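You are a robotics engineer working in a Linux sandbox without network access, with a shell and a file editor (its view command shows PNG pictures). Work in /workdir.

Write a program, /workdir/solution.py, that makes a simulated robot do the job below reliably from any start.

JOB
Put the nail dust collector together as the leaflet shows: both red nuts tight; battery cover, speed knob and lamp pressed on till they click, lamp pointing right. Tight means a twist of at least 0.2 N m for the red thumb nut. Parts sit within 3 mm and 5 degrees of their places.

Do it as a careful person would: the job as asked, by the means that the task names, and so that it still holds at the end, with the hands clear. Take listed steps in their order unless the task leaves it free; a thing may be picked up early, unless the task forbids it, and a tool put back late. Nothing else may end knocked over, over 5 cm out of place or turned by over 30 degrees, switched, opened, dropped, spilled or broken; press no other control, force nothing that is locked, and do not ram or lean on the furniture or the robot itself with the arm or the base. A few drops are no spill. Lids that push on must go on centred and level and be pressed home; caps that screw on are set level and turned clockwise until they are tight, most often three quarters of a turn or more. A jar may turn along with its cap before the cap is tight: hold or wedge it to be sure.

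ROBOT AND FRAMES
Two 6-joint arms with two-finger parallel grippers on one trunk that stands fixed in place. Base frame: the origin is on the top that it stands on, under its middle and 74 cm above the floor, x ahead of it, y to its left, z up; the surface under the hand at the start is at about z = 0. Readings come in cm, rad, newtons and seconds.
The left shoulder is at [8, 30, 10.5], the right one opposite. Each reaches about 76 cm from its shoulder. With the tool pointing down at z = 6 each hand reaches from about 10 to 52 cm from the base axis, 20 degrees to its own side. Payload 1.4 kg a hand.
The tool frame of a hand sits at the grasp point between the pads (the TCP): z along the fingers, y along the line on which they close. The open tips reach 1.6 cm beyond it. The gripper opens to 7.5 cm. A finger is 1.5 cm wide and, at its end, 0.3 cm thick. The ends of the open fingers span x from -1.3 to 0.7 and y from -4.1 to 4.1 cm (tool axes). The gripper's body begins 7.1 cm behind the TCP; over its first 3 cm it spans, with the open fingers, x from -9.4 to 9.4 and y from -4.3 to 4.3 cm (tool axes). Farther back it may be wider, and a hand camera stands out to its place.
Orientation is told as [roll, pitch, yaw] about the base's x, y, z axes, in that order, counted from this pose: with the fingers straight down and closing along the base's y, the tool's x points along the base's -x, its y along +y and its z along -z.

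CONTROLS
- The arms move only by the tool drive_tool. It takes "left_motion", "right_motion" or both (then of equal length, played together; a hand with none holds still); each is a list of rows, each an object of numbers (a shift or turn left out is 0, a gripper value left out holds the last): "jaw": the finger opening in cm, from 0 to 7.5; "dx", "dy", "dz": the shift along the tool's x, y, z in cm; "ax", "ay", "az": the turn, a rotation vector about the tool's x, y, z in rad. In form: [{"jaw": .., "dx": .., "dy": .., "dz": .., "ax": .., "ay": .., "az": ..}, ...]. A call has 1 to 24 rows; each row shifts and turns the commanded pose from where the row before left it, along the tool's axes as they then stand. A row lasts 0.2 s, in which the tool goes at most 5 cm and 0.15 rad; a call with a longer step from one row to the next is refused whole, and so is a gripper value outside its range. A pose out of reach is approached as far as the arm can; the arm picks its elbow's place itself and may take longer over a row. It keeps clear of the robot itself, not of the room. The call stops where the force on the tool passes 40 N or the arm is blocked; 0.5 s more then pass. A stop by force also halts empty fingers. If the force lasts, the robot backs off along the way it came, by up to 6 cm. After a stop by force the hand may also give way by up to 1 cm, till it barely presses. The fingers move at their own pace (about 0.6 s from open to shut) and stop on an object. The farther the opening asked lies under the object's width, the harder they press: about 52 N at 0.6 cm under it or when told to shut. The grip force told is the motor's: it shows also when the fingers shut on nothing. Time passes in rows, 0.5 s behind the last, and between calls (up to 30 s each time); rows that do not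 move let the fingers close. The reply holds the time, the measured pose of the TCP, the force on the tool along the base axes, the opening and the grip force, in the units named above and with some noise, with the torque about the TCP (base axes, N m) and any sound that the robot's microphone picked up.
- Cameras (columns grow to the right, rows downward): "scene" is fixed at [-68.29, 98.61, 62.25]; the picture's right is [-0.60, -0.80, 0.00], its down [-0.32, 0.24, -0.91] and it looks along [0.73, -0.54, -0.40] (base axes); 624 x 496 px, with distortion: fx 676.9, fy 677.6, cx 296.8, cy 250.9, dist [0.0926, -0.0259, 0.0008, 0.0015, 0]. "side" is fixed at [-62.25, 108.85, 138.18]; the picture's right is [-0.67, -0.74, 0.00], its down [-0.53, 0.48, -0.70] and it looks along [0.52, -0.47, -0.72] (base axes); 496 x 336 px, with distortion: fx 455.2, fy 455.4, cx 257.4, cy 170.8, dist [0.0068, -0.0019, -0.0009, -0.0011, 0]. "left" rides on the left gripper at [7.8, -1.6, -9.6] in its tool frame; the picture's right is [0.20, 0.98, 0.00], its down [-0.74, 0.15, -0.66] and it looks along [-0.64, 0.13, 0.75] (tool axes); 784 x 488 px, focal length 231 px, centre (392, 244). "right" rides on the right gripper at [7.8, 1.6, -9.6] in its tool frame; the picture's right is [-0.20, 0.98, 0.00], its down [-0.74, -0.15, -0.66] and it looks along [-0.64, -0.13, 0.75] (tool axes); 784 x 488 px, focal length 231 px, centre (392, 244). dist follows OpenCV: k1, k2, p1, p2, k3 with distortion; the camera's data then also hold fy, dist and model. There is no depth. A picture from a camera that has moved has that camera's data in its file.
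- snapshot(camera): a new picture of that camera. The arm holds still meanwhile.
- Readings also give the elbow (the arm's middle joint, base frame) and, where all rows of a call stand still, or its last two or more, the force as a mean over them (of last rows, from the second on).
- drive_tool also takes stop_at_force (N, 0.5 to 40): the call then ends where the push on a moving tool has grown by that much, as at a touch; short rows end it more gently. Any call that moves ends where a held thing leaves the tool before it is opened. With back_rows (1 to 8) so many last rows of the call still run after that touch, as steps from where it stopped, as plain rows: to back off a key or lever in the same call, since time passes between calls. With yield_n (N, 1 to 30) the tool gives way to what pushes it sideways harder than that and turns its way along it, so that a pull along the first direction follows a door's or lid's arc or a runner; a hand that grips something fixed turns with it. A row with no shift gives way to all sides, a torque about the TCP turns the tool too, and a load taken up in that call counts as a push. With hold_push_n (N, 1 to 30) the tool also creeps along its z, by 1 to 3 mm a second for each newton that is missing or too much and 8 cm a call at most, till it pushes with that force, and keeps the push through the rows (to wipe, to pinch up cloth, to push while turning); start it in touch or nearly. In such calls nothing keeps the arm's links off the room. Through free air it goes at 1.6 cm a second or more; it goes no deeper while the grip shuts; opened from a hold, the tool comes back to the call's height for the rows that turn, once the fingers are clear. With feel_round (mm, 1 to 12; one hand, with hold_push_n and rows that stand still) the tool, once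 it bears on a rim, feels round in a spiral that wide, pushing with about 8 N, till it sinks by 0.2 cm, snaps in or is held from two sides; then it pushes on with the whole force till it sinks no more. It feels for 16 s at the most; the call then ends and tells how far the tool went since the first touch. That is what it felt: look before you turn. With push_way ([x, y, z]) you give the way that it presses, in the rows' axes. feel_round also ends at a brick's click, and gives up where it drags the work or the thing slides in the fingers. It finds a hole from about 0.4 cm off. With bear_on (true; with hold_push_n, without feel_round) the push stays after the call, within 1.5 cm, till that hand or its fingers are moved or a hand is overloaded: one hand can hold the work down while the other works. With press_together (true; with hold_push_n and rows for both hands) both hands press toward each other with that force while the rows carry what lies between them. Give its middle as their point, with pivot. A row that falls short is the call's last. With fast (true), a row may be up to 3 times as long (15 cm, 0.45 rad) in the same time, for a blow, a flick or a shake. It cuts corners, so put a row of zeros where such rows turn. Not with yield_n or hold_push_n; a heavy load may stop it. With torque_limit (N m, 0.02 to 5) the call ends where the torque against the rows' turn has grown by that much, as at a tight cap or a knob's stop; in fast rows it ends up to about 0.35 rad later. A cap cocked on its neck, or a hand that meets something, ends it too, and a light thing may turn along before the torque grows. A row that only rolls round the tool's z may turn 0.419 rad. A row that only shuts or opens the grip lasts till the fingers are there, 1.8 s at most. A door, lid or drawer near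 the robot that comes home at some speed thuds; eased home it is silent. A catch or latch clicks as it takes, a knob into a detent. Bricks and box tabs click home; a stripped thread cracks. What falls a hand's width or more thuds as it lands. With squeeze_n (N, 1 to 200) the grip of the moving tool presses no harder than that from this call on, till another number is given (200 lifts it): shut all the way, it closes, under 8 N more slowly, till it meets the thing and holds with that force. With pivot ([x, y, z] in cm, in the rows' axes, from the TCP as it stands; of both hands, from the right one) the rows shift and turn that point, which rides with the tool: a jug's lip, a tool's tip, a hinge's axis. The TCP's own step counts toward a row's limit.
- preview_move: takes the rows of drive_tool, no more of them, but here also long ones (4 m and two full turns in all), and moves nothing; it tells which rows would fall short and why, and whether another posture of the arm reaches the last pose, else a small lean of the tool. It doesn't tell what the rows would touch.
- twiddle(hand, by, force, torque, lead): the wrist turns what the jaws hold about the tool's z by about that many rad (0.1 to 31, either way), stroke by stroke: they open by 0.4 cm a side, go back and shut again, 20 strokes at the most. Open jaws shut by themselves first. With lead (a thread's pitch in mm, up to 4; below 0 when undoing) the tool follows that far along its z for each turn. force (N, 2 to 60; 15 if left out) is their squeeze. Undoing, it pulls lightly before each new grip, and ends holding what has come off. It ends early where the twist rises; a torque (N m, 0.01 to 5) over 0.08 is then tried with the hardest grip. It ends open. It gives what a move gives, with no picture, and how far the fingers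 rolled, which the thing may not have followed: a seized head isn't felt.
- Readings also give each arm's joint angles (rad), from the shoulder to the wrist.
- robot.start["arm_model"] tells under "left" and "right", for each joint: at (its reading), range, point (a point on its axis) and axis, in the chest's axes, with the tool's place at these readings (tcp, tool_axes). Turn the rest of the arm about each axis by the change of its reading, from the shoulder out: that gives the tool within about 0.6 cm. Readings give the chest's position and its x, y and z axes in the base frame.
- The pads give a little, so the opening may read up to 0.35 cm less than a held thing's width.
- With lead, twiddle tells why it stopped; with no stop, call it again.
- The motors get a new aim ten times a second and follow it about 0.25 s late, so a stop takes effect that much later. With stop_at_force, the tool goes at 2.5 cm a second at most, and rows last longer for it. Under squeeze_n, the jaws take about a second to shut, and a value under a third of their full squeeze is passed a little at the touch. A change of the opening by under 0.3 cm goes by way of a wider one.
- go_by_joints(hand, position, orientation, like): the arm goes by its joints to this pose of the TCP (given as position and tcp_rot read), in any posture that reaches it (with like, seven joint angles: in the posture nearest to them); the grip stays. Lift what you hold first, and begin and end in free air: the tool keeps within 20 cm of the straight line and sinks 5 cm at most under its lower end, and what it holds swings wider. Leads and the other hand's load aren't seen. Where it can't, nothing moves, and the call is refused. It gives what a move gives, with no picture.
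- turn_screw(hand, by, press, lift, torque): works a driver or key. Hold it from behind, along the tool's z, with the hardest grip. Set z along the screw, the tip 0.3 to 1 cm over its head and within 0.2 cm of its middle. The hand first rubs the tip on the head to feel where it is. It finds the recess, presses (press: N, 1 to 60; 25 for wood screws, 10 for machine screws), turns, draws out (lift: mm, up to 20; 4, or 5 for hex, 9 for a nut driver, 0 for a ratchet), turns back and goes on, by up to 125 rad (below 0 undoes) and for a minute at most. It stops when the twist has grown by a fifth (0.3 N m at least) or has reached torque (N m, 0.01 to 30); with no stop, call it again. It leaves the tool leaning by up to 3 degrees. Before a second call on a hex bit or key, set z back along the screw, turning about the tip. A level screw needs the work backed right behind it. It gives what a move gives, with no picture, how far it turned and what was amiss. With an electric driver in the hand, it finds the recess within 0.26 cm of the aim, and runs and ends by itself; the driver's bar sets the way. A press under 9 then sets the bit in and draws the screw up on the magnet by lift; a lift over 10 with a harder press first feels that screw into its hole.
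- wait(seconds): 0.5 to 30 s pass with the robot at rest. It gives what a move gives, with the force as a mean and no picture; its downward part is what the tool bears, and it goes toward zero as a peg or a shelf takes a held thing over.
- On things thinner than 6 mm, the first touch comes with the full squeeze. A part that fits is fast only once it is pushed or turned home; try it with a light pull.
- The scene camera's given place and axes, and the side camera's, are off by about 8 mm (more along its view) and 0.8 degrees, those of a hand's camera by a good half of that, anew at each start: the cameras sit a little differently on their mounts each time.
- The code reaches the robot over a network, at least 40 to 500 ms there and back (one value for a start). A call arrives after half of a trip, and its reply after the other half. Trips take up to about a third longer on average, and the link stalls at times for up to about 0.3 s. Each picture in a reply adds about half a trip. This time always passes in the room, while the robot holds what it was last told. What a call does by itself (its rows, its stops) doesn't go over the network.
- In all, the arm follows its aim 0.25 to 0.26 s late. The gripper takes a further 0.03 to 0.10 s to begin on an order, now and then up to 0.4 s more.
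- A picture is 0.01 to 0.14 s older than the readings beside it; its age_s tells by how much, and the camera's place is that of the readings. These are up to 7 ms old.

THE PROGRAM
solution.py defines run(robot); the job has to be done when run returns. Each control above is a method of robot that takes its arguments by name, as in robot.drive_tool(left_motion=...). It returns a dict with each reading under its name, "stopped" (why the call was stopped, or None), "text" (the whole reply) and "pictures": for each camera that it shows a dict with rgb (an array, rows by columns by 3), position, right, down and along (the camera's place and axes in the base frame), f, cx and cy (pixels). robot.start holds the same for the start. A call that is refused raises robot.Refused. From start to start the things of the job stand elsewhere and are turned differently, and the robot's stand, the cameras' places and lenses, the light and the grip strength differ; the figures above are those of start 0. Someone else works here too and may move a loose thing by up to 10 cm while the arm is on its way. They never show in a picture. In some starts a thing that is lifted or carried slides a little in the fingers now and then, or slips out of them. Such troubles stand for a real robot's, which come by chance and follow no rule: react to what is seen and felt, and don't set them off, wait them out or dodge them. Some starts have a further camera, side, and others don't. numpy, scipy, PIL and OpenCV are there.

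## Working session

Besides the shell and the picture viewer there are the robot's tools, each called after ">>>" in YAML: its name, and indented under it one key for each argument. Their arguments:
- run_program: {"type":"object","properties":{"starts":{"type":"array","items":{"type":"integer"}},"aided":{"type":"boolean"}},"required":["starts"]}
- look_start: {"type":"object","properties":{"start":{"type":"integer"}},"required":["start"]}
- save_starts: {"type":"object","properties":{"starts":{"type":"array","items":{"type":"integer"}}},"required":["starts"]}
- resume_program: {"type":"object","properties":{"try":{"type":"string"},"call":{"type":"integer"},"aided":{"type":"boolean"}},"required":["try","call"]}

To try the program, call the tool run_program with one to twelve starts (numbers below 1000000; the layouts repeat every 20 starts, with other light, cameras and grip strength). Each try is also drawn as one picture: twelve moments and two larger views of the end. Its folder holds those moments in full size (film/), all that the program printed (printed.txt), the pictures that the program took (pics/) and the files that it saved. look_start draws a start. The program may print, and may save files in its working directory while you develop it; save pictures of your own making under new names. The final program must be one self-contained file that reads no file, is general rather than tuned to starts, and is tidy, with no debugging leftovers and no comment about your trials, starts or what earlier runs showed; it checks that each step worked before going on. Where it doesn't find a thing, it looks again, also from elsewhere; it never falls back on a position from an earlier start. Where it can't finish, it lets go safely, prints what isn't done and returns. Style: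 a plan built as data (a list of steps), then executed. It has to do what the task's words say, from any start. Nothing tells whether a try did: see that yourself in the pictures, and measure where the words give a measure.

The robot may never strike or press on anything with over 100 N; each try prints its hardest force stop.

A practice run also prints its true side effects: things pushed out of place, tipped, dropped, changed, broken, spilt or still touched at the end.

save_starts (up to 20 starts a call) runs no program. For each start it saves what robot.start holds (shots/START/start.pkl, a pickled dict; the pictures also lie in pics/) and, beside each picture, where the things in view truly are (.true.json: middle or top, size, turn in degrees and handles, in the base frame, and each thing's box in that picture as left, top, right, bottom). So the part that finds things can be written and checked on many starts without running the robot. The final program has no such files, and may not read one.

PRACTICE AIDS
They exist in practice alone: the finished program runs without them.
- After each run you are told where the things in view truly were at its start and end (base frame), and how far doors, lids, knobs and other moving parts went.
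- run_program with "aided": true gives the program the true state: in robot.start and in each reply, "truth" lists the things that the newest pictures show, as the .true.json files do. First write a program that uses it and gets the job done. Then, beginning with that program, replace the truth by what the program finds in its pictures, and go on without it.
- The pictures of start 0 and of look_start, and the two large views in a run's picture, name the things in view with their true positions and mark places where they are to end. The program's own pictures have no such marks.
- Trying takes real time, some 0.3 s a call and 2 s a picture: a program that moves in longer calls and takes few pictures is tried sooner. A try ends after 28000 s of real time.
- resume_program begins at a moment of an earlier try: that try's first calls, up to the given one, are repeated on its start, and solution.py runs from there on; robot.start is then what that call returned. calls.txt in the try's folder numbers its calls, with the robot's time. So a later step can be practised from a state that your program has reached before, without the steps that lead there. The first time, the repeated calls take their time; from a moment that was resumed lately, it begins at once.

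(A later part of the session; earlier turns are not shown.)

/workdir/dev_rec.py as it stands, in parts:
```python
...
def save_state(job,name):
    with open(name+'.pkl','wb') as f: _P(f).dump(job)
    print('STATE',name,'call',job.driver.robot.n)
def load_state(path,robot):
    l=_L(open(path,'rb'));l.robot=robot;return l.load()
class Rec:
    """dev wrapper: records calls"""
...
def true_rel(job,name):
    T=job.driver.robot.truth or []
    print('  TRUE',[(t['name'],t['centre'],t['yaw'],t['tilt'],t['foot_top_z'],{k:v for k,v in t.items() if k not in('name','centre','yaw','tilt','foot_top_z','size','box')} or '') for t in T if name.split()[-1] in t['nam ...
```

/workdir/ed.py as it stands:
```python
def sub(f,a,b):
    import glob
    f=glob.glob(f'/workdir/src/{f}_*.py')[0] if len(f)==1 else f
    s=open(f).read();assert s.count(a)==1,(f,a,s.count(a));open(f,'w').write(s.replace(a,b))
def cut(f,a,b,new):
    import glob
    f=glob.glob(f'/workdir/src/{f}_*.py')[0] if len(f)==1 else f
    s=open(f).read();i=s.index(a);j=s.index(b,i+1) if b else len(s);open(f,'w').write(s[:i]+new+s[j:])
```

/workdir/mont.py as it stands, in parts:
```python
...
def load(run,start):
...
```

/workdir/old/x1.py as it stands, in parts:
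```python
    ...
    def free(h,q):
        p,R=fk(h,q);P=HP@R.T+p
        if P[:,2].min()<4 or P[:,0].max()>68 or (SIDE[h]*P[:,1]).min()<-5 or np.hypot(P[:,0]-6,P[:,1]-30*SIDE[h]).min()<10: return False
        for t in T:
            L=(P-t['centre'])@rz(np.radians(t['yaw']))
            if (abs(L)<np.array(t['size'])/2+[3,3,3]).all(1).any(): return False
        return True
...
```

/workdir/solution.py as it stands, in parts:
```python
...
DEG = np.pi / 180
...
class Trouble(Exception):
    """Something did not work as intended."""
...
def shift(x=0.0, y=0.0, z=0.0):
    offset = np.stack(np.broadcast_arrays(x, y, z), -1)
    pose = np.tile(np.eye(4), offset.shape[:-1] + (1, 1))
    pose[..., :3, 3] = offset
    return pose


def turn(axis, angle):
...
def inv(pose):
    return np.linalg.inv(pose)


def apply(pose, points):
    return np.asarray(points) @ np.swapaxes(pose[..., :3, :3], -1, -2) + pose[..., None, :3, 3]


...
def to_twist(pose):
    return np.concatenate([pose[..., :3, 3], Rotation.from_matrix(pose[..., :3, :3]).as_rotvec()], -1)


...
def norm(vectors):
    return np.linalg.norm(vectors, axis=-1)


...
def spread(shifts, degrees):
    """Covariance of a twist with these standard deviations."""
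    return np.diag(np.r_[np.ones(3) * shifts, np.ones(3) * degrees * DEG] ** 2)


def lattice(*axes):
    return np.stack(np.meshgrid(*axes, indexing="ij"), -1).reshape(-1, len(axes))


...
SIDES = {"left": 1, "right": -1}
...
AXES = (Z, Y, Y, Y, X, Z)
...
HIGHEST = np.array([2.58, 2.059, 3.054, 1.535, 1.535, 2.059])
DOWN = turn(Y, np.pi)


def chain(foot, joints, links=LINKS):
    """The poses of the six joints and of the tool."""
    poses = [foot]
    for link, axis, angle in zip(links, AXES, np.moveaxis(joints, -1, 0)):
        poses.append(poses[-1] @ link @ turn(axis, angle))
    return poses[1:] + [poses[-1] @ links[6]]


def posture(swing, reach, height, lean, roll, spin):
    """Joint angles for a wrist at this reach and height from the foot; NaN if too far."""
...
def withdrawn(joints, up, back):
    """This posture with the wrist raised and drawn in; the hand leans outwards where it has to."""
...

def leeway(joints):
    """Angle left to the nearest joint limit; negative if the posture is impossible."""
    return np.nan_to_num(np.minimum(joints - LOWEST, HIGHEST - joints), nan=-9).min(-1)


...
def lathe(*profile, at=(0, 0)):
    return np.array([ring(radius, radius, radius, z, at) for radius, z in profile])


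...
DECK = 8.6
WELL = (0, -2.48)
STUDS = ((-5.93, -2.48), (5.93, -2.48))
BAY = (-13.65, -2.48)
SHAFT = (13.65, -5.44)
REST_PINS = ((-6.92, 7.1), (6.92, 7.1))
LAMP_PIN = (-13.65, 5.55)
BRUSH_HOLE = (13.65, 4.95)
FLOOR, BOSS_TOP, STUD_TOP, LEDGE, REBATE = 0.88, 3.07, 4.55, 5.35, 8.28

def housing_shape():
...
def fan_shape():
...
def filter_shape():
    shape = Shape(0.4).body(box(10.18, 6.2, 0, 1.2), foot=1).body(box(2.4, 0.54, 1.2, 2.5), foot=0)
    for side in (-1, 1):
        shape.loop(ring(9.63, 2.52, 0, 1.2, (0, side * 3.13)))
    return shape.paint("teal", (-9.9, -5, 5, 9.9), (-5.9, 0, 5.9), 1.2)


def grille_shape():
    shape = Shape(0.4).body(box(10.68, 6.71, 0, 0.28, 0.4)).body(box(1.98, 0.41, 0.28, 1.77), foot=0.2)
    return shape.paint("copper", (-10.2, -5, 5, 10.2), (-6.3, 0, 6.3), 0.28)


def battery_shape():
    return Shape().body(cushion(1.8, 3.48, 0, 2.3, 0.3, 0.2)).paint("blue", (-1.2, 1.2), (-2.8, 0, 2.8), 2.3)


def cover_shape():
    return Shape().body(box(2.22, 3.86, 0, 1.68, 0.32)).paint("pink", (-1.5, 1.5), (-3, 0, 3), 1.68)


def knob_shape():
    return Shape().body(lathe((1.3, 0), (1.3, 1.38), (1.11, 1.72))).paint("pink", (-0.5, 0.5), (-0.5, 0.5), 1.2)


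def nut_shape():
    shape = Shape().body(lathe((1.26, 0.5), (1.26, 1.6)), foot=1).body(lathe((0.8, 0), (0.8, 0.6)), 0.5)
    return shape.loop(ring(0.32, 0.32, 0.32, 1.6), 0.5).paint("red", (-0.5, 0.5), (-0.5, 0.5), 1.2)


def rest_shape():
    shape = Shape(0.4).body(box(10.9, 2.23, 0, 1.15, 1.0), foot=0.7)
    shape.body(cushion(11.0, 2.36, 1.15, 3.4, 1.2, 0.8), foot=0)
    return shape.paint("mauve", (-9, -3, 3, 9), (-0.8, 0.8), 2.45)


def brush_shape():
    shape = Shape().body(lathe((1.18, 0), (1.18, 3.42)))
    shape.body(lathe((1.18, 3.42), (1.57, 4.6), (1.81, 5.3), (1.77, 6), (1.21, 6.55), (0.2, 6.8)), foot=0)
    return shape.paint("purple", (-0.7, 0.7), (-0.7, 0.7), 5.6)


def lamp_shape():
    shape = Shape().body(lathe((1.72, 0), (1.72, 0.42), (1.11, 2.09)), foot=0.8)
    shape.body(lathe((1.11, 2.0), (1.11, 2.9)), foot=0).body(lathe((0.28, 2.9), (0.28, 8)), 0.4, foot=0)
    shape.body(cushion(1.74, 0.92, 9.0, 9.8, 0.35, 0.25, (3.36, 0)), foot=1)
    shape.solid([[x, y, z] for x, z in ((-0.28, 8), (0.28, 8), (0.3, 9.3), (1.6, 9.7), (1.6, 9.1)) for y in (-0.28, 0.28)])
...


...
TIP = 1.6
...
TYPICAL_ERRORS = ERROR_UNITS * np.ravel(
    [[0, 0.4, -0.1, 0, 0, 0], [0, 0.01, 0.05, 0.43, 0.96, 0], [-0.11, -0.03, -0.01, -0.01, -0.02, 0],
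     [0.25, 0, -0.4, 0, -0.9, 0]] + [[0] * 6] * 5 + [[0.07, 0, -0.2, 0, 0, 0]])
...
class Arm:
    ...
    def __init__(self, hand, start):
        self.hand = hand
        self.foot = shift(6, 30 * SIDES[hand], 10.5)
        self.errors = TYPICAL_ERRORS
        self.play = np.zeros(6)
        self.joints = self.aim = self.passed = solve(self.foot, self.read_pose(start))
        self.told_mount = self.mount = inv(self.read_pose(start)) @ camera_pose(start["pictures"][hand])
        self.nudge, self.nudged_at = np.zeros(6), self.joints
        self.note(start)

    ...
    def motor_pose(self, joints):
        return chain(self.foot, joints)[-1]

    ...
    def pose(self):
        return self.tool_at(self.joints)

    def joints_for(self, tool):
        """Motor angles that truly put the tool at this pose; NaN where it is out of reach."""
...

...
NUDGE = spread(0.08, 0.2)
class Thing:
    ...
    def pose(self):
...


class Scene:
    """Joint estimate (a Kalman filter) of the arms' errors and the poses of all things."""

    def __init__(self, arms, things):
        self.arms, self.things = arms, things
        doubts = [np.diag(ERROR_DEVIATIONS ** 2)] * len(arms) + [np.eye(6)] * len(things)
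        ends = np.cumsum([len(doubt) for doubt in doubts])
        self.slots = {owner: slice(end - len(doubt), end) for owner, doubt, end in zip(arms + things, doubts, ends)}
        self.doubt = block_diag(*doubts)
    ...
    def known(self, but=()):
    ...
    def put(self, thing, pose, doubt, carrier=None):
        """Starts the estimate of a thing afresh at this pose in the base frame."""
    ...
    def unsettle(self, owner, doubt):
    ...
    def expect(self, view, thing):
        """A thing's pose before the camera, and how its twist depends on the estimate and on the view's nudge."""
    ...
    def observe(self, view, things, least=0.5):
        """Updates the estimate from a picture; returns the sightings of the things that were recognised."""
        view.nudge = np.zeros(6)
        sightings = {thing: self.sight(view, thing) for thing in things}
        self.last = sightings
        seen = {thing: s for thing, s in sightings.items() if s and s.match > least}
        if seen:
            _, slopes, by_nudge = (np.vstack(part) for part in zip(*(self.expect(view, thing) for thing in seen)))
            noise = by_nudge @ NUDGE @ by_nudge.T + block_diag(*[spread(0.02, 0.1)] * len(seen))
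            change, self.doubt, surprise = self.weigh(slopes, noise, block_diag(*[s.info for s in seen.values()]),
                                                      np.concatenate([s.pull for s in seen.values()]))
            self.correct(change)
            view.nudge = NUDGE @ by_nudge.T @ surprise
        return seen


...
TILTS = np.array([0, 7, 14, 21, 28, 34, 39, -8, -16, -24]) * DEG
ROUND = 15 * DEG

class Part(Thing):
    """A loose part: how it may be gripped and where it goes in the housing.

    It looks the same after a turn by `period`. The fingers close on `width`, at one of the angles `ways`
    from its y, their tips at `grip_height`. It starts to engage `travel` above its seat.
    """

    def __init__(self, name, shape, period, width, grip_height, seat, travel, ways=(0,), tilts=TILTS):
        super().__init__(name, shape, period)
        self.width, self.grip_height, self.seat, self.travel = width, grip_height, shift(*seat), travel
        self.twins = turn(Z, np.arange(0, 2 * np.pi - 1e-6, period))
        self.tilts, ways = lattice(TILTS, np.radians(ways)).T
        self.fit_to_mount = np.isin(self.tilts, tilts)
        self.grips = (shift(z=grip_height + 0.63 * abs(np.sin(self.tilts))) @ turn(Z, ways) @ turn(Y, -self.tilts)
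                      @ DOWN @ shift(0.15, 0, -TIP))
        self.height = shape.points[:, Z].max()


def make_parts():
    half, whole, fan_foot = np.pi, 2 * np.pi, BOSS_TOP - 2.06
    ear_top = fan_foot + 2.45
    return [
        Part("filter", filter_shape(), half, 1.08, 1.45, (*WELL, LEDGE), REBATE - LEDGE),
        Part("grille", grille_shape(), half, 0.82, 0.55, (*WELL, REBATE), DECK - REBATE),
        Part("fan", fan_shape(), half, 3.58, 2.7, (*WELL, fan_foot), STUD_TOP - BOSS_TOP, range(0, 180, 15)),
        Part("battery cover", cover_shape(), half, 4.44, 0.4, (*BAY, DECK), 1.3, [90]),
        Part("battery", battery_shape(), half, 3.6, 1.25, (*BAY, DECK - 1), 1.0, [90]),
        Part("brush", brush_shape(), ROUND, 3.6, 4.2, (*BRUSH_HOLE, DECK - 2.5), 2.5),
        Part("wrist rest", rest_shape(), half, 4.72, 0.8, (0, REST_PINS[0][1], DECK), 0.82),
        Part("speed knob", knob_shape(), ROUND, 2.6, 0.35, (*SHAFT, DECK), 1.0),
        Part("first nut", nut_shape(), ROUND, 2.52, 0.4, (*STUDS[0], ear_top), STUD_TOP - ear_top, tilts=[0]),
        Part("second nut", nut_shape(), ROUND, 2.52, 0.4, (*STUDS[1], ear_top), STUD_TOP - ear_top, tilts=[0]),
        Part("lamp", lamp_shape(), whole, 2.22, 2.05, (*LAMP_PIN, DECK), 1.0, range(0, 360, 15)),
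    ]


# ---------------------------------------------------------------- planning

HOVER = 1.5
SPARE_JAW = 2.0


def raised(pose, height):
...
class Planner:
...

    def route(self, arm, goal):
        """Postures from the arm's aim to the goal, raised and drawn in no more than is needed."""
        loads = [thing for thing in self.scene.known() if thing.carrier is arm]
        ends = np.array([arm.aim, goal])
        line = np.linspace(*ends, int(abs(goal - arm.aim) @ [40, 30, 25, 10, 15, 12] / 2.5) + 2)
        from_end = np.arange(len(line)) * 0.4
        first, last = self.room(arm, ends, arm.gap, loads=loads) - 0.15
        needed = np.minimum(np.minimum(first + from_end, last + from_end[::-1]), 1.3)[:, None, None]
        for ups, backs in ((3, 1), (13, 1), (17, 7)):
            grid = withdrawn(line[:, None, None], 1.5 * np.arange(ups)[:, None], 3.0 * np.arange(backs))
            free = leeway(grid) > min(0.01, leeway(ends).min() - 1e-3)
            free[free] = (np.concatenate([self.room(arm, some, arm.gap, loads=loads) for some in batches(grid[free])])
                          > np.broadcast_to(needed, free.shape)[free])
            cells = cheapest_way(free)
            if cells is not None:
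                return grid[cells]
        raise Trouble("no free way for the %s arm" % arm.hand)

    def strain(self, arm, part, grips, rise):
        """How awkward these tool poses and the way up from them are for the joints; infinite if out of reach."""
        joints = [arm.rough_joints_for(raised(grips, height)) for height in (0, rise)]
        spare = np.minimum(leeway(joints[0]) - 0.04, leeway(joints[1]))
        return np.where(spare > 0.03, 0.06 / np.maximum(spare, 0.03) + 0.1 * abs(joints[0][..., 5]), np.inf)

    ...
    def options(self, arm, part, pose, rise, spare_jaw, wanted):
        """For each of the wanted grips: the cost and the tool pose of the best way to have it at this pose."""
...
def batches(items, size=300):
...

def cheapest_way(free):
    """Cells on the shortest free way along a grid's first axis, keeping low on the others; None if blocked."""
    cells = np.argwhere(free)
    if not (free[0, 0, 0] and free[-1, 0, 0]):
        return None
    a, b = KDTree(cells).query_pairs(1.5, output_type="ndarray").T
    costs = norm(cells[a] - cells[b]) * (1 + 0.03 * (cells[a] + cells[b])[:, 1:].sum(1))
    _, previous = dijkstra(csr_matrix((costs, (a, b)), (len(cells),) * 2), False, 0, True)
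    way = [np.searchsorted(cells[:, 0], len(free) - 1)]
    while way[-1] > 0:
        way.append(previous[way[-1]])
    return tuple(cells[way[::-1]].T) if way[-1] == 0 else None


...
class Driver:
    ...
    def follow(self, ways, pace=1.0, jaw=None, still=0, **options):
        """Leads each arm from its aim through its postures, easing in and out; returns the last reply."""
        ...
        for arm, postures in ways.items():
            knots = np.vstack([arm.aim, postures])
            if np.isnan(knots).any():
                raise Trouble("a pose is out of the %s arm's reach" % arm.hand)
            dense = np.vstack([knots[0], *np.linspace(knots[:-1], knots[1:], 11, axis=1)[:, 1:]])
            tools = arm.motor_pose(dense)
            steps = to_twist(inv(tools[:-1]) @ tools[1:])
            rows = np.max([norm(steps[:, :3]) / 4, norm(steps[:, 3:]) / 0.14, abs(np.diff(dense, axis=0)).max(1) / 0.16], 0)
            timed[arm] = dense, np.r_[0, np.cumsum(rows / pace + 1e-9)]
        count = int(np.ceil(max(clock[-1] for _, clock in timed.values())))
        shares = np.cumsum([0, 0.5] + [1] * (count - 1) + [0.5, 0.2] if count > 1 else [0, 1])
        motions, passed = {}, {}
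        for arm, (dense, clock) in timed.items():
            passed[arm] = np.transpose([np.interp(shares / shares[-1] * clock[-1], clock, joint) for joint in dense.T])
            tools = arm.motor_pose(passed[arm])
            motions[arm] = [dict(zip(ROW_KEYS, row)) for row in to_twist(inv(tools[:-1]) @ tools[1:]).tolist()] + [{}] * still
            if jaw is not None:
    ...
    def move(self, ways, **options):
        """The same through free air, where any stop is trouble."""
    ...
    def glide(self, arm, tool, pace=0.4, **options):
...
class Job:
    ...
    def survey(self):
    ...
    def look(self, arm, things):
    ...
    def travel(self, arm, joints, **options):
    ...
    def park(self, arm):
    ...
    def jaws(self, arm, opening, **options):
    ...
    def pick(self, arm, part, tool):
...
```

```bash
cd /workdir && python - <<'E'
from ed import *
sub('c','0.88, 3.07, 4.55','0.9, 2.96, 4.55')
sub('b','''DOWN = turn(Y, np.pi)
''','''STIFFNESS = np.array([80, 80, 80, 10, 10, 10])
DOWN = turn(Y, np.pi)
''')
sub('b','''def leeway(joints):''','''def windup(joints, lever, force):
    """How far each joint's aim must lead for the tool to push down with this force at a point of its own."""
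    *poses, tool = chain(np.eye(4), joints)
    point = apply(tool, [lever])[0]
    return [np.cross(point - pose[:3, 3], [0, 0, -force / 100]) @ pose[:3, axis] for pose, axis in zip(poses, AXES)] / STIFFNESS


def leeway(joints):''')
sub('d','''        self.errors = TYPICAL_ERRORS
''','''        self.parked = posture(SIDES[hand] * 1.0, 21, 31, 0.4, 0, 0)
        self.errors = TYPICAL_ERRORS
''')
cut('h','class Part',None,'''class Part(Thing):
    """A loose part: how it may be gripped and where it goes in the housing.

    It looks the same after a turn by `period`. The fingers close on `width`, at one of the angles `ways`
    from its y, their tips at `grip_height`. It starts to engage `travel` above its seat.
    """

    def __init__(self, name, shape, period, width, grip_height, seat, travel, ways=(0,), tilts=TILTS):
        super().__init__(name, shape, period)
        self.width, self.grip_height, self.seat, self.travel = width, grip_height, shift(*seat), travel
        self.twins = turn(Z, np.arange(0, 2 * np.pi - 1e-6, period))
        self.tilts, ways = lattice(TILTS, np.radians(ways)).T
        self.fit_to_mount = np.isin(self.tilts, tilts)
        self.grips = (shift(z=grip_height + 0.63 * abs(np.sin(self.tilts))) @ turn(Z, ways) @ turn(Y, -self.tilts)
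                      @ DOWN @ shift(0.15, 0, -TIP))
        self.height = shape.points[:, Z].max()


def make_parts():
    half, whole, ear_top = np.pi, 2 * np.pi, FLOOR + 2.45
    return [
        Part("filter", filter_shape(), half, 1.08, 1.45, (*WELL, LEDGE), DECK - LEDGE),
        Part("grille", grille_shape(), half, 0.82, 0.55, (*WELL, REBATE), DECK - REBATE),
        Part("fan", fan_shape(), half, 3.58, 2.7, (*WELL, FLOOR), STUD_TOP - BOSS_TOP, range(0, 180, 15)),
        Part("battery cover", cover_shape(), half, 4.44, 0.4, (*BAY, DECK), 1.3, [90]),
        Part("battery", battery_shape(), half, 3.6, 1.25, (*BAY, DECK - 1), 1.0, [90]),
        Part("brush", brush_shape(), ROUND, 3.6, 4.2, (*BRUSH_HOLE, DECK - 2.5), 2.5),
        Part("wrist rest", rest_shape(), half, 4.72, 0.8, (0, REST_PINS[0][1], DECK), 0.82),
        Part("speed knob", knob_shape(), ROUND, 2.6, 0.35, (*SHAFT, DECK), 1.0),
        Part("first nut", nut_shape(), ROUND, 2.52, 0.4, (*STUDS[0], ear_top), STUD_TOP - ear_top, tilts=[0]),
        Part("second nut", nut_shape(), ROUND, 2.52, 0.4, (*STUDS[1], ear_top), STUD_TOP - ear_top, tilts=[0]),
        Part("lamp", lamp_shape(), whole, 2.22, 2.05, (*LAMP_PIN, DECK), 1.0, range(0, 360, 15)),
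    ]


''')
E
cat > x5.py <<'E'
def off(job,part):
    rel=inv(job.housing.pose@part.seat)@part.pose@part.twins
    tw=to_twist(rel);return tw[norm(tw[:,3:]).argmin()]
def lookp(job,arm,part):
    job.scene.unsettle(part,spread(0.04,[.4,.4,.3*(part.period>ROUND)]));job.look(arm,[part,job.housing]);print('   OFF',off(job,part)/_U)
def carry(job,part):
    pl=job.planner;best=[]
    for a in job.arms:
        c1,T1=pl.options(a,part,part.pose,3,2,part.tilts<9);c2,T2=pl.options(a,part,job.housing.pose@part.seat,part.travel+1,.8,part.fit_to_mount);g=(c1+c2).argmin();best.append(((c1+c2)[g],a,T1[g],T2[g]@inv(part.grips[g])))
    c,arm,T1,P2=min(best,key=lambda b:b[0]);print('==',part.name,arm.hand,c)
    for a in job.arms:
        if a is not arm and abs(a.joints[0]-SIDES[a.hand]*.9)>.05: job.park(a)
    G=inv(part.pose)@T1;tw=part.twins[np.argmin([np.abs(t@part.grips-G).sum((1,2)).min() for t in part.twins])];place=inv(job.housing.pose)@P2@inv(tw)
    job.pick(arm,part,T1)
    job.travel(arm,arm.joints_for(raised(job.housing.pose@place@inv(part.local),part.travel+1.2)))
    job.scene.unsettle(part,spread(0.15,[1,1,1*(part.period>ROUND)]))
    return arm,place
def lower(job,arm,part,place,end=0.08,steps=40):
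    bias=np.zeros(6);low=9;stall=0;span=min(part.shape.radius,6)*(part.period==np.pi)
    for step in range(steps):
        if step%3==0: lookp(job,arm,part)
        goal=job.housing.pose@place@shift(*(0.03*np.sqrt(max(stall-2,0))*np.array([np.cos(stall*.9),np.sin(stall*.9)])))
        e=to_twist(inv(goal)@part.pose);h=e[2];miss=norm(e[:2])+span*abs(e[5])
        print('     e',e/_U,'stall',stall,'bias',bias/DEG)
        if h<end: return True
        at=lambda z:arm.joints_for(raised(goal,z)@inv(part.local))
        if step: bias=np.clip(bias+0.7*(at(h)-arm.joints),-1.5*DEG,1.5*DEG)
        if step==0: z=part.travel+.3
        elif h>part.travel+.1 and miss>.07 and step<8: z+=.7*(part.travel+.2-h)
        else:
            z=max(z-(.25 if h>part.travel-.3 else .4),h-.55)
            stall=stall+1 if h>low-.06 else 0;low=min(low,h) if not stall else low
        job.driver.follow({arm:at(z)+bias},pace=.4)
    return False
def press(job,arm,part,forces):
    for f in forces:
        o=job.driver.follow({arm:arm.joints+windup(arm.joints,part.local[:3,3],f)},pace=.2);print('    press',f,off(job,part)/_U)
def release(job,arm,part):
    job.driver.follow({arm:arm.joints},pace=.3)
    job.jaws(arm,part.width+.9);job.scene.put(part,part.pose,spread(.1,[1,1,1*(part.period>ROUND)]),job.housing)
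    job.driver.glide(arm,raised(arm.pose,part.height-part.grip_height+1.5 if part.name!='lamp' else 1));lookp(job,arm,part)
def run(robot):
    R=Rec(robot);job=load_state('/workdir/runs/008_start10/survey.pkl',R);R.n=41
    for p in make_parts(): job.parts[p.name].__dict__.update({k:v for k,v in p.__dict__.items() if k not in('local','carrier')})
    part=job.parts['fan'];arm,place=carry(job,part);lower(job,arm,part,place);press(job,arm,part,[8]);release(job,arm,part);true_rel(job,'unit')
    save_state(job,'fandone')
    part=job.parts['second nut'];arm,place=carry(job,part);job.place=place;save_state(job,'nuthover')
    lower(job,arm,part,place,steps=18);lookp(job,arm,part);true_rel(job,'nut');save_state(job,'nuton')
    print(' '*2500)
E
cat src/*.py dev_rec.py x5.py > solution.py
cat > p.sh <<'E'
#!/bin/bash
# p.sh run start
cat /workdir/runs/$(printf %03d $1)_start$2/printed.txt | sed -E "s/'(left|right)_mean[^']*'(, )?//g; s/'stops so far[^']*'(, )?//; s/\[\]//; s/ +/ /g" | cut -c1-${W:-260}
E
chmod +x p.sh
```

```text
(no output)
```

>>> resume_program:
  try: "008_start10"
  call: 41
  aided: true

```text
start 10: the program crashed; ended at 130 s after 46 calls; force stops 0; side effects: dc nut1 is still touched; picture: runs/012_start10/film.png
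truly, at the start (base frame, cm): dust collector housing middle [26.4, -17.9, 4.8], turned -76.0 degrees; fan unit middle [22.1, -44.1, 2.0], turned 178.0 degrees; pleated filter middle [31.1, 12.6, 1.3], turned -168.0 degrees; metal grille middle [57.5, 13.1, 0.9], turned 165.0 degrees; battery pack middle [21.6, -67.6, 1.2], turned 177.0 degrees; dust brush middle [52.3, -65.6, 3.4], turned -10.0 degrees; wrist rest middle [57.0, -55.0, 1.7], turned -17.0 degrees; red thumb nut middle [31.4, -55.0, 0.8], turned 51.0 degrees; red thumb nut middle [47.9, -25.7, 0.8], turned -137.0 degrees; battery cover middle [39.5, -59.5, 0.9], turned -62.0 degrees; speed knob middle [7.4, -47.6, 0.9], turned -156.0 degrees; clip-on lamp middle [24.4, -58.2, 4.9], turned 88.0 degrees
truly, at the end (base frame, cm): dust collector housing middle [26.4, -17.9, 4.8], turned -76.0 degrees; fan unit middle [23.9, -18.5, 2.9], turned -76.0 degrees; pleated filter middle [31.1, 12.6, 1.3], turned -168.0 degrees; metal grille middle [57.5, 13.1, 0.9], turned 165.0 degrees; battery pack middle [21.6, -67.6, 1.2], turned 177.0 degrees; dust brush middle [52.3, -65.6, 3.4], turned -10.0 degrees; wrist rest middle [57.0, -55.0, 1.7], turned -17.0 degrees; red thumb nut middle [31.4, -55.0, 0.8], turned 51.0 degrees; red thumb nut middle [47.8, -25.7, 2.7], turned -137.0 degrees; battery cover middle [39.5, -59.5, 0.9], turned -62.0 degrees; speed knob middle [7.4, -47.6, 0.9], turned -156.0 degrees; clip-on lamp middle [24.4, -58.2, 4.9], turned 88.0 degrees; dust collector leaflet middle [62.1, -20.0, 13.3], turned -90.0 degrees; folded purple t-shirt middle [26.6, 72.3, 0.9], turned -91.0 degrees
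60051886058214
  #74 t117.8 r [ 48.00 -24.86   5.08] F [-6.2, -0.4, 0.4] [0.01, -0.01, -0.08] g 7.48 0.0   
 look #75 nudge [-0.00  0.13 -0.12  0.03  0.09 -0.02]  housing 0.83/0.70/756| filter 0.75/0.50/440| nut 0.78/0.54/187
  #76 t119.8 r [ 48.17 -25.21   2.66] F [0.4, 0.9, 1.5] [-0.01, 0.01, -0.02] g 4.48 0.1   
 look #77 nudge [ 0.07  0.07 -0.12  0.06  0.11 -0.15]  housing 0.87/0.72/719| filter 0.64/0.50/471| nut 0.87/0.34/208[ 0.06  0.01 -0.00 -0.00  0.00 -0.36]
  #78 t121.5 r [ 48.17 -25.11   1.92] F [-7.7, -1.2, -0.8] [-0.04, -0.05, -0.01] g 4.48 0.0   
  #79 t122.3 r [ 48.35 -24.95   2.00] F [6.5, 1.7, 0.9] [0.03, 0.05, 0.06] g 4.48 0.0   
  #80 t123.2 r [ 48.34 -25.07   2.01] F [7.9, 1.2, 1.3] [0.0, 0.08, -0.03] g 4.48 0.2   
  #81 t124.0 r [ 48.27 -25.05   1.97] F [1.2, 0.1, 0.3] [-0.06, -0.02, 0.0] g 4.48 0.0   
  #82 t124.9 r [ 48.12 -24.98   1.97] F [0.1, 0.3, -0.5] [0.01, -0.02, 0.0] g 4.48 0.1   
  #83 t125.7 r [ 48.09 -25.02   2.00] F [-2.1, -0.5, 0.2] [0.02, -0.05, 0.01] g 4.48 0.0   
  #84 t126.5 r [ 48.28 -24.96   2.09] F [0.6, 0.6, 0.8] [-0.03, 0.04, 0.02] g 4.48 0.1   
  #85 t128.2 r [ 48.28 -24.93   2.11] F [0.7, 0.1, -0.5] [0.01, -0.03, 0.02] g 2.46 50.9   ['left_mean force: [0.48, 0.02, 0.43]', 'right_mean force: [-1.37, -0.71, 0.28]']
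 look #86 nudge [ 0.00  0.00  0.00  0.00  0.00  0.00]  nut 0.88/0.25/152[ 0.19  0.10 -0.12 -0.85  0.52 -0.14]
  #87 t129.9 r [ 48.08 -25.14   4.01] F [0.5, 0.1, -1.6] [0.0, -0.04, -0.01] g 2.46 51.3   
Traceback (most recent call last):
  File "solution.py", line 1341, in run
    part=job.parts['second nut'];arm,place=carry(job,part);job.place=place;save_state(job,'nuthover')
                                           ~~~~~^^^^^^^^^^
  File "solution.py", line 1309, in carry
    job.travel(arm,arm.joints_for(raised(job.housing.pose@place@inv(part.local),part.travel+1.2)))
    ~~~~~~~~~~^^^^^^^^^^^^^^^^^^^^^^^^^^^^^^^^^^^^^^^^^^^^^^^^^^^^^^^^^^^^^^^^^^^^^^^^^^^^^^^^^^^^
  File "solution.py", line 1222, in travel
    self.driver.move({arm: self.planner.route(arm, joints)}, **options)
                           ~~~~~~~~~~~~~~~~~~^^^^^^^^^^^^^
  File "solution.py", line 1030, in route
    raise Trouble("no free way for the %s arm" % arm.hand)
<run_path>.Trouble: no free way for the right arm
```

```bash
cd /workdir && ./p.sh 12 10 | grep -v -E "^ #|look" | sed 's/bias.*//'
```

```text
== fan right 0.6720699673053117
 OFF [ 0.19 0.42 2.98 0.35 0.08 -0.81]
 e [-0.19 -0.42 2.98 -0.35 -0.08 -0.81] stall 0 
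 e [-0.09 -0.05 1.85 0.01 -0.06 -0.39] stall 0 
 e [-0.06 -0.06 1.77 -0.10 -0.02 -0.31] stall 0 
 OFF [-0.00 0.00 1.70 0.11 -0.19 -0.13]
 e [ 0.00 -0.00 1.70 -0.11 0.19 -0.13] stall 0 
 e [ 0.00 0.05 1.61 0.17 0.19 0.05] stall 0 
 e [ 0.03 -0.02 1.36 -0.02 0.12 0.10] stall 0 
 OFF [-0.02 0.00 1.14 0.04 -0.04 0.17]
 e [ 0.02 -0.00 1.14 -0.04 0.04 0.17] stall 0 
 e [-0.03 -0.02 0.77 -0.09 0.12 0.34] stall 0 
 e [ 0.07 -0.03 0.41 -0.25 -0.20 0.27] stall 0 
 OFF [-0.06 0.02 0.42 0.10 0.23 0.27]
 e [ 0.06 -0.02 0.42 -0.10 -0.23 0.27] stall 0 
 e [ 0.04 -0.02 0.41 -0.10 -0.23 0.15] stall 1 
 e [-0.01 -0.01 0.21 -0.04 -0.01 -0.16] stall 2 
 OFF [ 0.00 0.01 0.02 0.13 0.09 -0.08]
 e [-0.00 -0.01 0.02 -0.13 -0.09 -0.08] stall 0 
 press 8 [ 0.08 -0.05 -0.02 0.05 -0.08 -0.06]
 OFF [ 0.03 -0.00 0.02 0.07 0.17 0.07]
 TRUE [('dust collector housing', [26.4, -17.9, 4.8], -76.0, 0, [0.0, 9.6], ''), ('fan unit', [23.9, -18.5, 2.9], -76.0, 0, [0.9, 4.9], '')]
STATE fandone call 73
== second nut right 1.2460051886058214
Traceback (most recent call last):
 File "solution.py", line 1341, in run
 part=job.parts['second nut'];arm,place=carry(job,part);job.place=place;save_state(job,'nuthover')
 ~~~~~^^^^^^^^^^
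 File "solution.py", line 1309, in carry
 job.travel(arm,arm.joints_for(raised(job.housing.pose@place@inv(part.local),part.travel+1.2)))
 ~~~~~~~~~~^^^^^^^^^^^^^^^^^^^^^^^^^^^^^^^^^^^^^^^^^^^^^^^^^^^^^^^^^^^^^^^^^^^^^^^^^^^^^^^^^^^^
 File "solution.py", line 1222, in travel
 self.driver.move({arm: self.planner.route(arm, joints)}, **options)
 ~~~~~~~~~~~~~~~~~~^^^^^^^^^^^^^
 File "solution.py", line 1030, in route
 raise Trouble("no free way for the %s arm" % arm.hand)
<run_path>.Trouble: no free way for the right arm
```

```bash
cd /workdir && python lk.py 12 10 77,-77,86,-86 8 345 225 440 300
```

```text
(no output)
```

View /workdir/v/a.png

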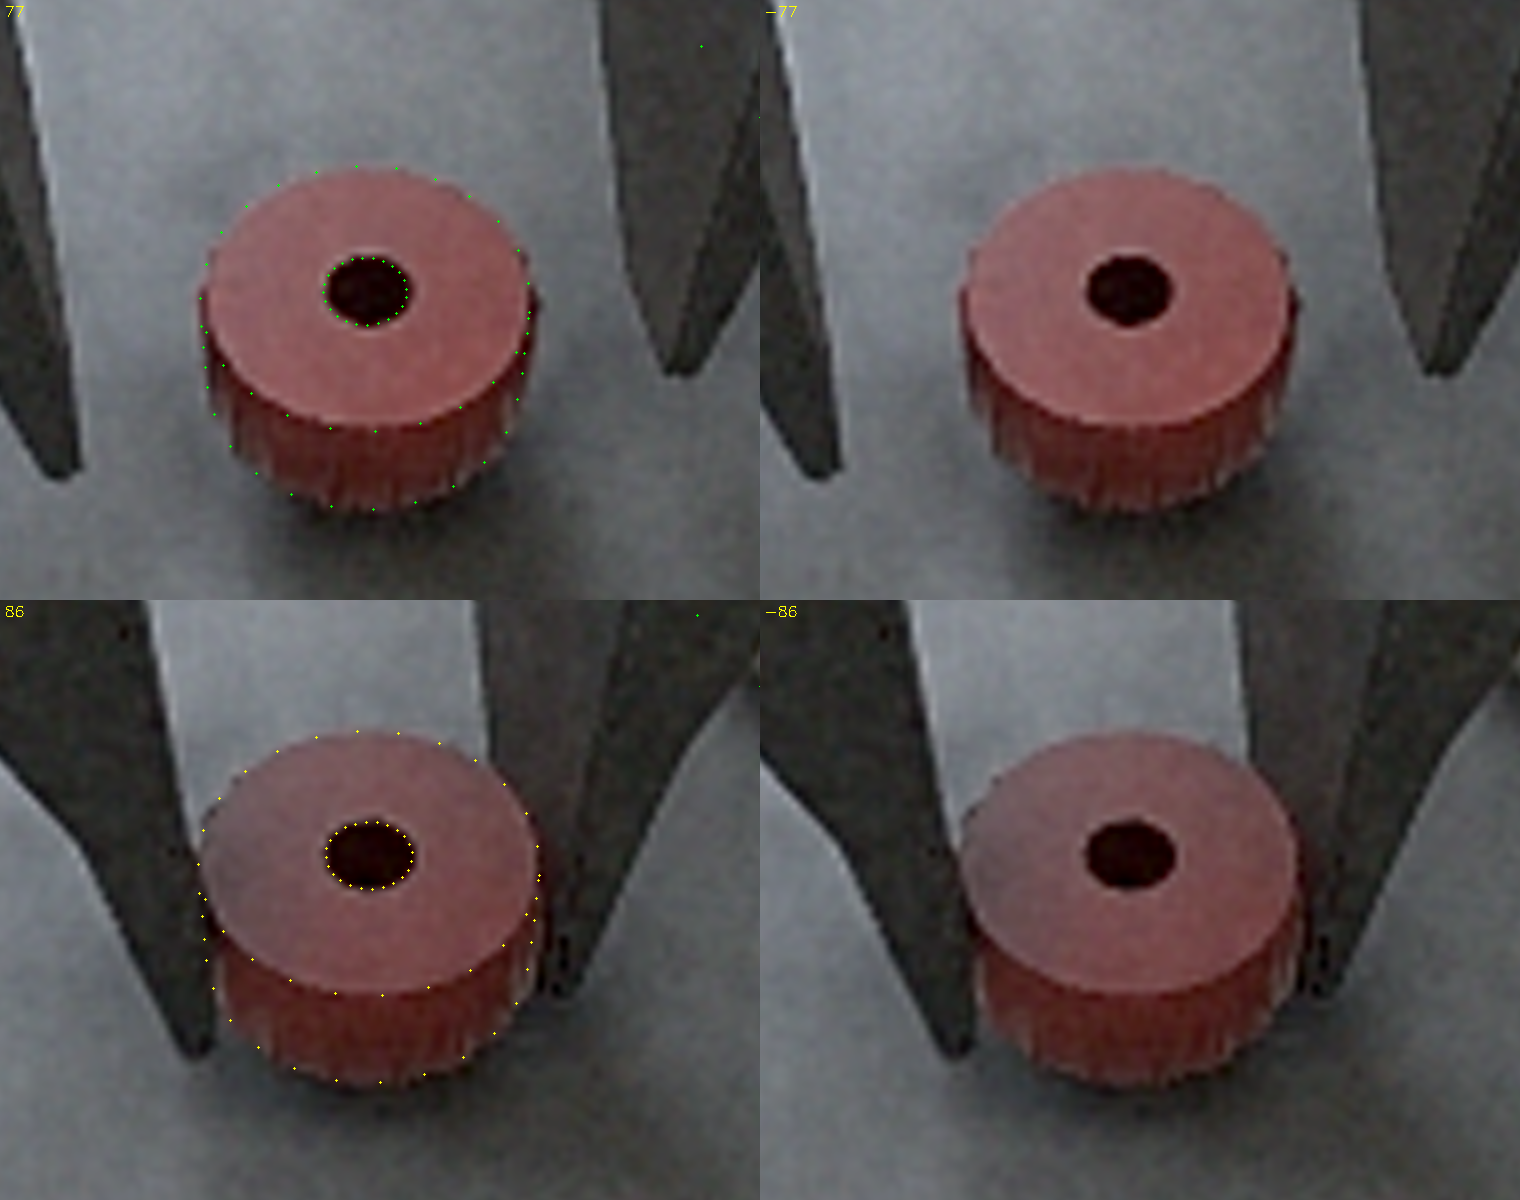

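```bash
cd /workdir && python - <<'E'
from ed import *
sub('c','lathe((1.26, 0.5), (1.26, 1.6))','lathe((1.26, 0.5), (1.225, 1.6))')
cut('i','    def route','    def strain','''    def route(self, arm, goal):
        """Postures from the arm's aim to the goal, raised and drawn in as needed, and a pace for each."""
        loads = [thing for thing in self.scene.known() if thing.carrier is arm]
        ends = np.array([arm.aim, goal])
        if leeway(goal) < 0:
            raise Trouble("a pose is out of the %s arm's reach" % arm.hand)
        line = np.linspace(*ends, int(abs(goal - arm.aim) @ [40, 30, 25, 10, 15, 12] / 2.5) + 2)
        from_end = np.arange(len(line)) * 0.4
        first, last = np.minimum(self.room(arm, ends, arm.gap, loads=loads) - 0.15, 0.25)
        needed = np.minimum(np.minimum(first + from_end, last + from_end[::-1]), 1.3)[:, None, None]
        for ups, backs in ((12, 1), (14, 6)):
            grid = withdrawn(line[:, None, None], 1.8 * np.arange(ups)[:, None], 3.0 * np.arange(backs))
            possible = leeway(grid) > min(0.01, leeway(ends).min() - 1e-3)
            room, tolls = np.full((2,) + possible.shape, -9.0)
            room[possible] = np.concatenate([self.room(arm, some, arm.gap, loads=loads) for some in batches(grid[possible])])
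            tolls[possible] = 0.3 * np.maximum(CRUISE - arm.motor_pose(grid[possible])[:, Z, 3], 0) + np.maximum(3 - room[possible], 0)
            cells = cheapest_way(room > needed, tolls)
            if cells is not None:
                return grid[cells], np.clip(room[cells] / 3, 0.35, 1)
        raise Trouble("no free way for the %s arm" % arm.hand)

''')
cut('i','def cheapest_way',None,'''def cheapest_way(free, tolls):
    """Free cells on the cheapest way along a grid's first axis, where each step ahead pays a toll; None if blocked."""
    cells = np.argwhere(free)
    if not (free[0, 0, 0] and free[-1, 0, 0]):
        return None
    a, b = KDTree(cells).query_pairs(1.5, output_type="ndarray").T
    costs = norm(cells[a] - cells[b]) + (cells[a, 0] != cells[b, 0]) * np.maximum(tolls[free][a], tolls[free][b])
    _, previous = dijkstra(csr_matrix((costs, (a, b)), (len(cells),) * 2), False, 0, True)
    way = [np.searchsorted(cells[:, 0], len(free) - 1)]
    while way[-1] > 0:
        way.append(previous[way[-1]])
    return tuple(cells[way[::-1]].T) if way[-1] == 0 else None


''')
sub('i','HOVER = 1.5\n','HOVER = 1.5\nCRUISE = 14\n')
sub('j','np.cumsum(rows / pace + 1e-9)','np.cumsum(rows / np.repeat(pace * np.ones(len(knots) - 1), 10) + 1e-9)')
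sub('f','''            _, slopes, by_nudge = (np.vstack(part) for part in zip(*(self.expect(view, thing) for thing in seen)))
            noise = by_nudge @ NUDGE @ by_nudge.T + block_diag(*[spread(0.02, 0.1)] * len(seen))
''','''            poses, slopes, by_nudge = zip(*(self.expect(view, thing) for thing in seen))
            slopes, by_nudge = np.vstack(slopes), np.vstack(by_nudge)
            noise = by_nudge @ NUDGE @ by_nudge.T + block_diag(*map(misfit, seen, poses))
''')
sub('f','''class Scene:''','''def misfit(thing, pose):
    """Covariance of a sighting's error that comes from a shape being slightly unlike the real thing."""
    depth = np.r_[inv(pose)[:3, 3] * 0.03 / thing.shape.radius, 0, 0, 0]
    return spread(0.02, 0.08 + 1 / thing.shape.radius) + np.outer(depth, depth)


class Scene:''')
s=open('x5.py').read();i=s.index('def run(');open('xl.py','w').write(s[:i])
open('x5.py','w').write('''def run(robot):
    R=Rec(robot);job=load_state('/workdir/runs/012_start10/fandone.pkl',R);R.n=73
    part=job.parts['second nut'];arm,place=carry(job,part);job.place=place;save_state(job,'nuthover')
    lower(job,arm,part,place,steps=18);lookp(job,arm,part);true_rel(job,'nut');save_state(job,'nuton')
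    print(' '*2500)
''')
sub('dev_rec.py',"l.robot=robot;return l.load()","""l.robot=robot;job=l.load()
    for p in make_parts():
        q=job.parts[p.name];q.__dict__={**p.__dict__,**{k:v for k,v in q.__dict__.items() if k in('local','carrier','fast','done')}}
    job.housing.shape=housing_shape()
    return job""")
E
cat src/*.py dev_rec.py xl.py x5.py > solution.py
```

```text
(no output)
```

>>> resume_program:
  try: "012_start10"
  call: 73
  aided: true

```text
start 10: the program crashed; ended at 113 s after 0 calls; force stops 0; side effects: none; picture: runs/013_start10/film.png
truly, at the start (base frame, cm): dust collector housing middle [26.4, -17.9, 4.8], turned -76.0 degrees; fan unit middle [22.1, -44.1, 2.0], turned 178.0 degrees; pleated filter middle [31.1, 12.6, 1.3], turned -168.0 degrees; metal grille middle [57.5, 13.1, 0.9], turned 165.0 degrees; battery pack middle [21.6, -67.6, 1.2], turned 177.0 degrees; dust brush middle [52.3, -65.6, 3.4], turned -10.0 degrees; wrist rest middle [57.0, -55.0, 1.7], turned -17.0 degrees; red thumb nut middle [31.4, -55.0, 0.8], turned 51.0 degrees; red thumb nut middle [47.9, -25.7, 0.8], turned -137.0 degrees; battery cover middle [39.5, -59.5, 0.9], turned -62.0 degrees; speed knob middle [7.4, -47.6, 0.9], turned -156.0 degrees; clip-on lamp middle [24.4, -58.2, 4.9], turned 88.0 degrees
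truly, at the end (base frame, cm): dust collector housing middle [26.4, -17.9, 4.8], turned -76.0 degrees; fan unit middle [23.9, -18.5, 2.9], turned -76.0 degrees; pleated filter middle [31.1, 12.6, 1.3], turned -168.0 degrees; metal grille middle [57.5, 13.1, 0.9], turned 165.0 degrees; battery pack middle [21.6, -67.6, 1.2], turned 177.0 degrees; dust brush middle [52.3, -65.6, 3.4], turned -10.0 degrees; wrist rest middle [57.0, -55.0, 1.7], turned -17.0 degrees; red thumb nut middle [31.4, -55.0, 0.8], turned 51.0 degrees; red thumb nut middle [47.9, -25.7, 0.8], turned -137.0 degrees; battery cover middle [39.5, -59.5, 0.9], turned -62.0 degrees; speed knob middle [7.4, -47.6, 0.9], turned -156.0 degrees; clip-on lamp middle [24.4, -58.2, 4.9], turned 88.0 degrees; folded purple t-shirt middle [26.6, 72.3, 0.9], turned -91.0 degrees; dust collector leaflet middle [62.1, -20.0, 13.3], turned -90.0 degrees
== second nut right 1.2460051886058214
Traceback (most recent call last):
  File "solution.py", line 1353, in run
    part=job.parts['second nut'];arm,place=carry(job,part);job.place=place;save_state(job,'nuthover')
                                           ~~~~~^^^^^^^^^^
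  File "solution.py", line 1323, in carry
    job.pick(arm,part,T1)
    ~~~~~~~~^^^^^^^^^^^^^
  File "solution.py", line 1244, in pick
    self.travel(arm, arm.joints_for(raised(tool, rise)), jaw=MAX_JAW)
    ~~~~~~~~~~~^^^^^^^^^^^^^^^^^^^^^^^^^^^^^^^^^^^^^^^^^^^^^^^^^^^^^^
  File "solution.py", line 1233, in travel
    self.driver.move({arm: self.planner.route(arm, joints)}, **options)
    ~~~~~~~~~~~~~~~~^^^^^^^^^^^^^^^^^^^^^^^^^^^^^^^^^^^^^^^^^^^^^^^^^^^
  File "solution.py", line 1148, in move
    reply = self.follow(ways, **options)
  File "solution.py", line 1117, in follow
    knots = np.vstack([arm.aim, postures])
ValueError: setting an array element with a sequence. The requested array has an inhomogeneous shape after 2 dimensions. The detected shape was (2, 37) + inhomogeneous part.
```

```bash
cd /workdir && ./p.sh 13 10 | sed 's/bias.*//' | tail -n +8 | cut -c1-200
```

```text
 part=job.parts['second nut'];arm,place=carry(job,part);job.place=place;save_state(job,'nuthover')
 ~~~~~^^^^^^^^^^
 File "solution.py", line 1323, in carry
 job.pick(arm,part,T1)
 ~~~~~~~~^^^^^^^^^^^^^
 File "solution.py", line 1244, in pick
 self.travel(arm, arm.joints_for(raised(tool, rise)), jaw=MAX_JAW)
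 ~~~~~~~~~~~^^^^^^^^^^^^^^^^^^^^^^^^^^^^^^^^^^^^^^^^^^^^^^^^^^^^^^
 File "solution.py", line 1233, in travel
 self.driver.move({arm: self.planner.route(arm, joints)}, **options)
 ~~~~~~~~~~~~~~~~^^^^^^^^^^^^^^^^^^^^^^^^^^^^^^^^^^^^^^^^^^^^^^^^^^^
 File "solution.py", line 1148, in move
 reply = self.follow(ways, **options)
 File "solution.py", line 1117, in follow
 knots = np.vstack([arm.aim, postures])
 arrs = atleast_2d(*tup)
 ary = asanyarray(ary)
ValueError: setting an array element with a sequence. The requested array has an inhomogeneous shape after 2 dimensions. The detected shape was (2, 37) + inhomogeneous part.
```

```bash
cd /workdir && python - <<'E'
from ed import *
sub('k','''        self.driver.move({arm: self.planner.route(arm, joints)}, **options)''','''        postures, paces = self.planner.route(arm, joints)
        self.driver.move({arm: postures}, pace=paces, **options)''')
E
cat src/*.py dev_rec.py xl.py x5.py > solution.py
```

```text
(no output)
```

>>> resume_program:
  try: "012_start10"
  call: 73
  aided: true

```text
start 10: the program crashed; ended at 132 s after 15 calls; force stops 0; side effects: dc nut1 is still touched; picture: runs/014_start10/film.png
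truly, at the start (base frame, cm): dust collector housing middle [26.4, -17.9, 4.8], turned -76.0 degrees; fan unit middle [22.1, -44.1, 2.0], turned 178.0 degrees; pleated filter middle [31.1, 12.6, 1.3], turned -168.0 degrees; metal grille middle [57.5, 13.1, 0.9], turned 165.0 degrees; battery pack middle [21.6, -67.6, 1.2], turned 177.0 degrees; dust brush middle [52.3, -65.6, 3.4], turned -10.0 degrees; wrist rest middle [57.0, -55.0, 1.7], turned -17.0 degrees; red thumb nut middle [31.4, -55.0, 0.8], turned 51.0 degrees; red thumb nut middle [47.9, -25.7, 0.8], turned -137.0 degrees; battery cover middle [39.5, -59.5, 0.9], turned -62.0 degrees; speed knob middle [7.4, -47.6, 0.9], turned -156.0 degrees; clip-on lamp middle [24.4, -58.2, 4.9], turned 88.0 degrees
truly, at the end (base frame, cm): dust collector housing middle [26.4, -17.9, 4.8], turned -76.0 degrees; fan unit middle [23.9, -18.5, 2.9], turned -76.0 degrees; pleated filter middle [31.1, 12.6, 1.3], turned -168.0 degrees; metal grille middle [57.5, 13.1, 0.9], turned 165.0 degrees; battery pack middle [21.6, -67.6, 1.2], turned 177.0 degrees; dust brush middle [52.3, -65.6, 3.4], turned -10.0 degrees; wrist rest middle [57.0, -55.0, 1.7], turned -17.0 degrees; red thumb nut middle [31.4, -55.0, 0.8], turned 51.0 degrees; red thumb nut middle [47.8, -25.7, 2.7], turned -137.0 degrees; battery cover middle [39.5, -59.5, 0.9], turned -62.0 degrees; speed knob middle [7.4, -47.6, 0.9], turned -156.0 degrees; clip-on lamp middle [24.4, -58.2, 4.9], turned 88.0 degrees; dust collector leaflet middle [62.1, -20.0, 13.3], turned -90.0 degrees; folded purple t-shirt middle [26.6, 72.3, 0.9], turned -91.0 degrees
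03, 0.05] g 7.48 0.0   
 look #75 nudge [ 0.10  0.11 -0.08  0.01  0.22  0.08]  housing 0.83/0.70/772| filter 0.76/0.50/426| nut 0.87/0.51/187[ 0.01  0.07 -0.00 -0.00 -0.00 -0.30]
  #76 t121.8 r [ 48.08 -25.03   2.65] F [-7.4, -0.8, -1.3] [-0.01, -0.01, -0.04] g 4.48 0.1   
 look #77 nudge [-0.01  0.08 -0.12  0.03  0.13 -0.13]  housing 0.88/0.73/735| filter 0.65/0.50/475| nut 0.82/0.36/207
  #78 t123.2 r [ 48.14 -24.89   1.99] F [-8.5, -1.5, -0.2] [0.02, 0.03, 0.09] g 4.48 0.1   
  #79 t124.0 r [ 48.35 -25.03   2.00] F [2.1, 0.6, 0.6] [-0.02, 0.02, 0.02] g 4.48 0.0   
  #80 t124.8 r [ 48.27 -25.04   1.98] F [4.9, 1.5, 0.8] [-0.08, 0.04, -0.01] g 4.48 0.0   
  #81 t125.7 r [ 48.11 -24.98   1.99] F [5.6, 0.7, -0.4] [-0.02, 0.03, 0.02] g 4.48 0.1   
  #82 t126.5 r [ 48.09 -25.05   1.96] F [-1.0, 0.2, -0.5] [0.04, -0.05, 0.01] g 4.48 0.0   
  #83 t127.5 r [ 48.15 -25.09   2.12] F [-3.4, -0.7, -1.3] [-0.01, 0.01, 0.01] g 4.48 0.1   
  #84 t128.3 r [ 48.17 -25.07   2.12] F [-1.6, -1.1, -0.6] [-0.04, 0.01, -0.01] g 4.48 0.0   
  #85 t129.1 r [ 48.19 -25.03   2.14] F [-1.7, -0.4, -0.8] [-0.01, 0.03, 0.04] g 4.48 0.0   
  #86 t130.2 r [ 48.21 -25.04   2.16] F [-2.0, -0.4, 0.2] [0.0, -0.01, 0.01] g 2.49 51.1   ['left_mean force: [0.49, 0.41, 0.32]', 'right_mean force: [-1.84, -0.16, 0.35]']
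 look #87 nudge [ 0.00  0.00  0.00  0.00  0.00  0.00]  nut 0.96/0.22/153[ 0.13  0.00 -0.11  0.03 -0.21 -0.13]
  #88 t131.9 r [ 48.10 -25.16   4.10] F [1.7, 1.4, -0.8] [-0.01, -0.04, -0.02] g 2.49 50.4   
Traceback (most recent call last):
  File "solution.py", line 1354, in run
    part=job.parts['second nut'];arm,place=carry(job,part);job.place=place;save_state(job,'nuthover')
                                           ~~~~~^^^^^^^^^^
  File "solution.py", line 1325, in carry
    job.travel(arm,arm.joints_for(raised(job.housing.pose@place@inv(part.local),part.travel+1.2)))
    ~~~~~~~~~~^^^^^^^^^^^^^^^^^^^^^^^^^^^^^^^^^^^^^^^^^^^^^^^^^^^^^^^^^^^^^^^^^^^^^^^^^^^^^^^^^^^^
  File "solution.py", line 1233, in travel
    postures, paces = self.planner.route(arm, joints)
                      ~~~~~~~~~~~~~~~~~~^^^^^^^^^^^^^
  File "solution.py", line 1041, in route
    raise Trouble("no free way for the %s arm" % arm.hand)
<run_path>.Trouble: no free way for the right arm
```

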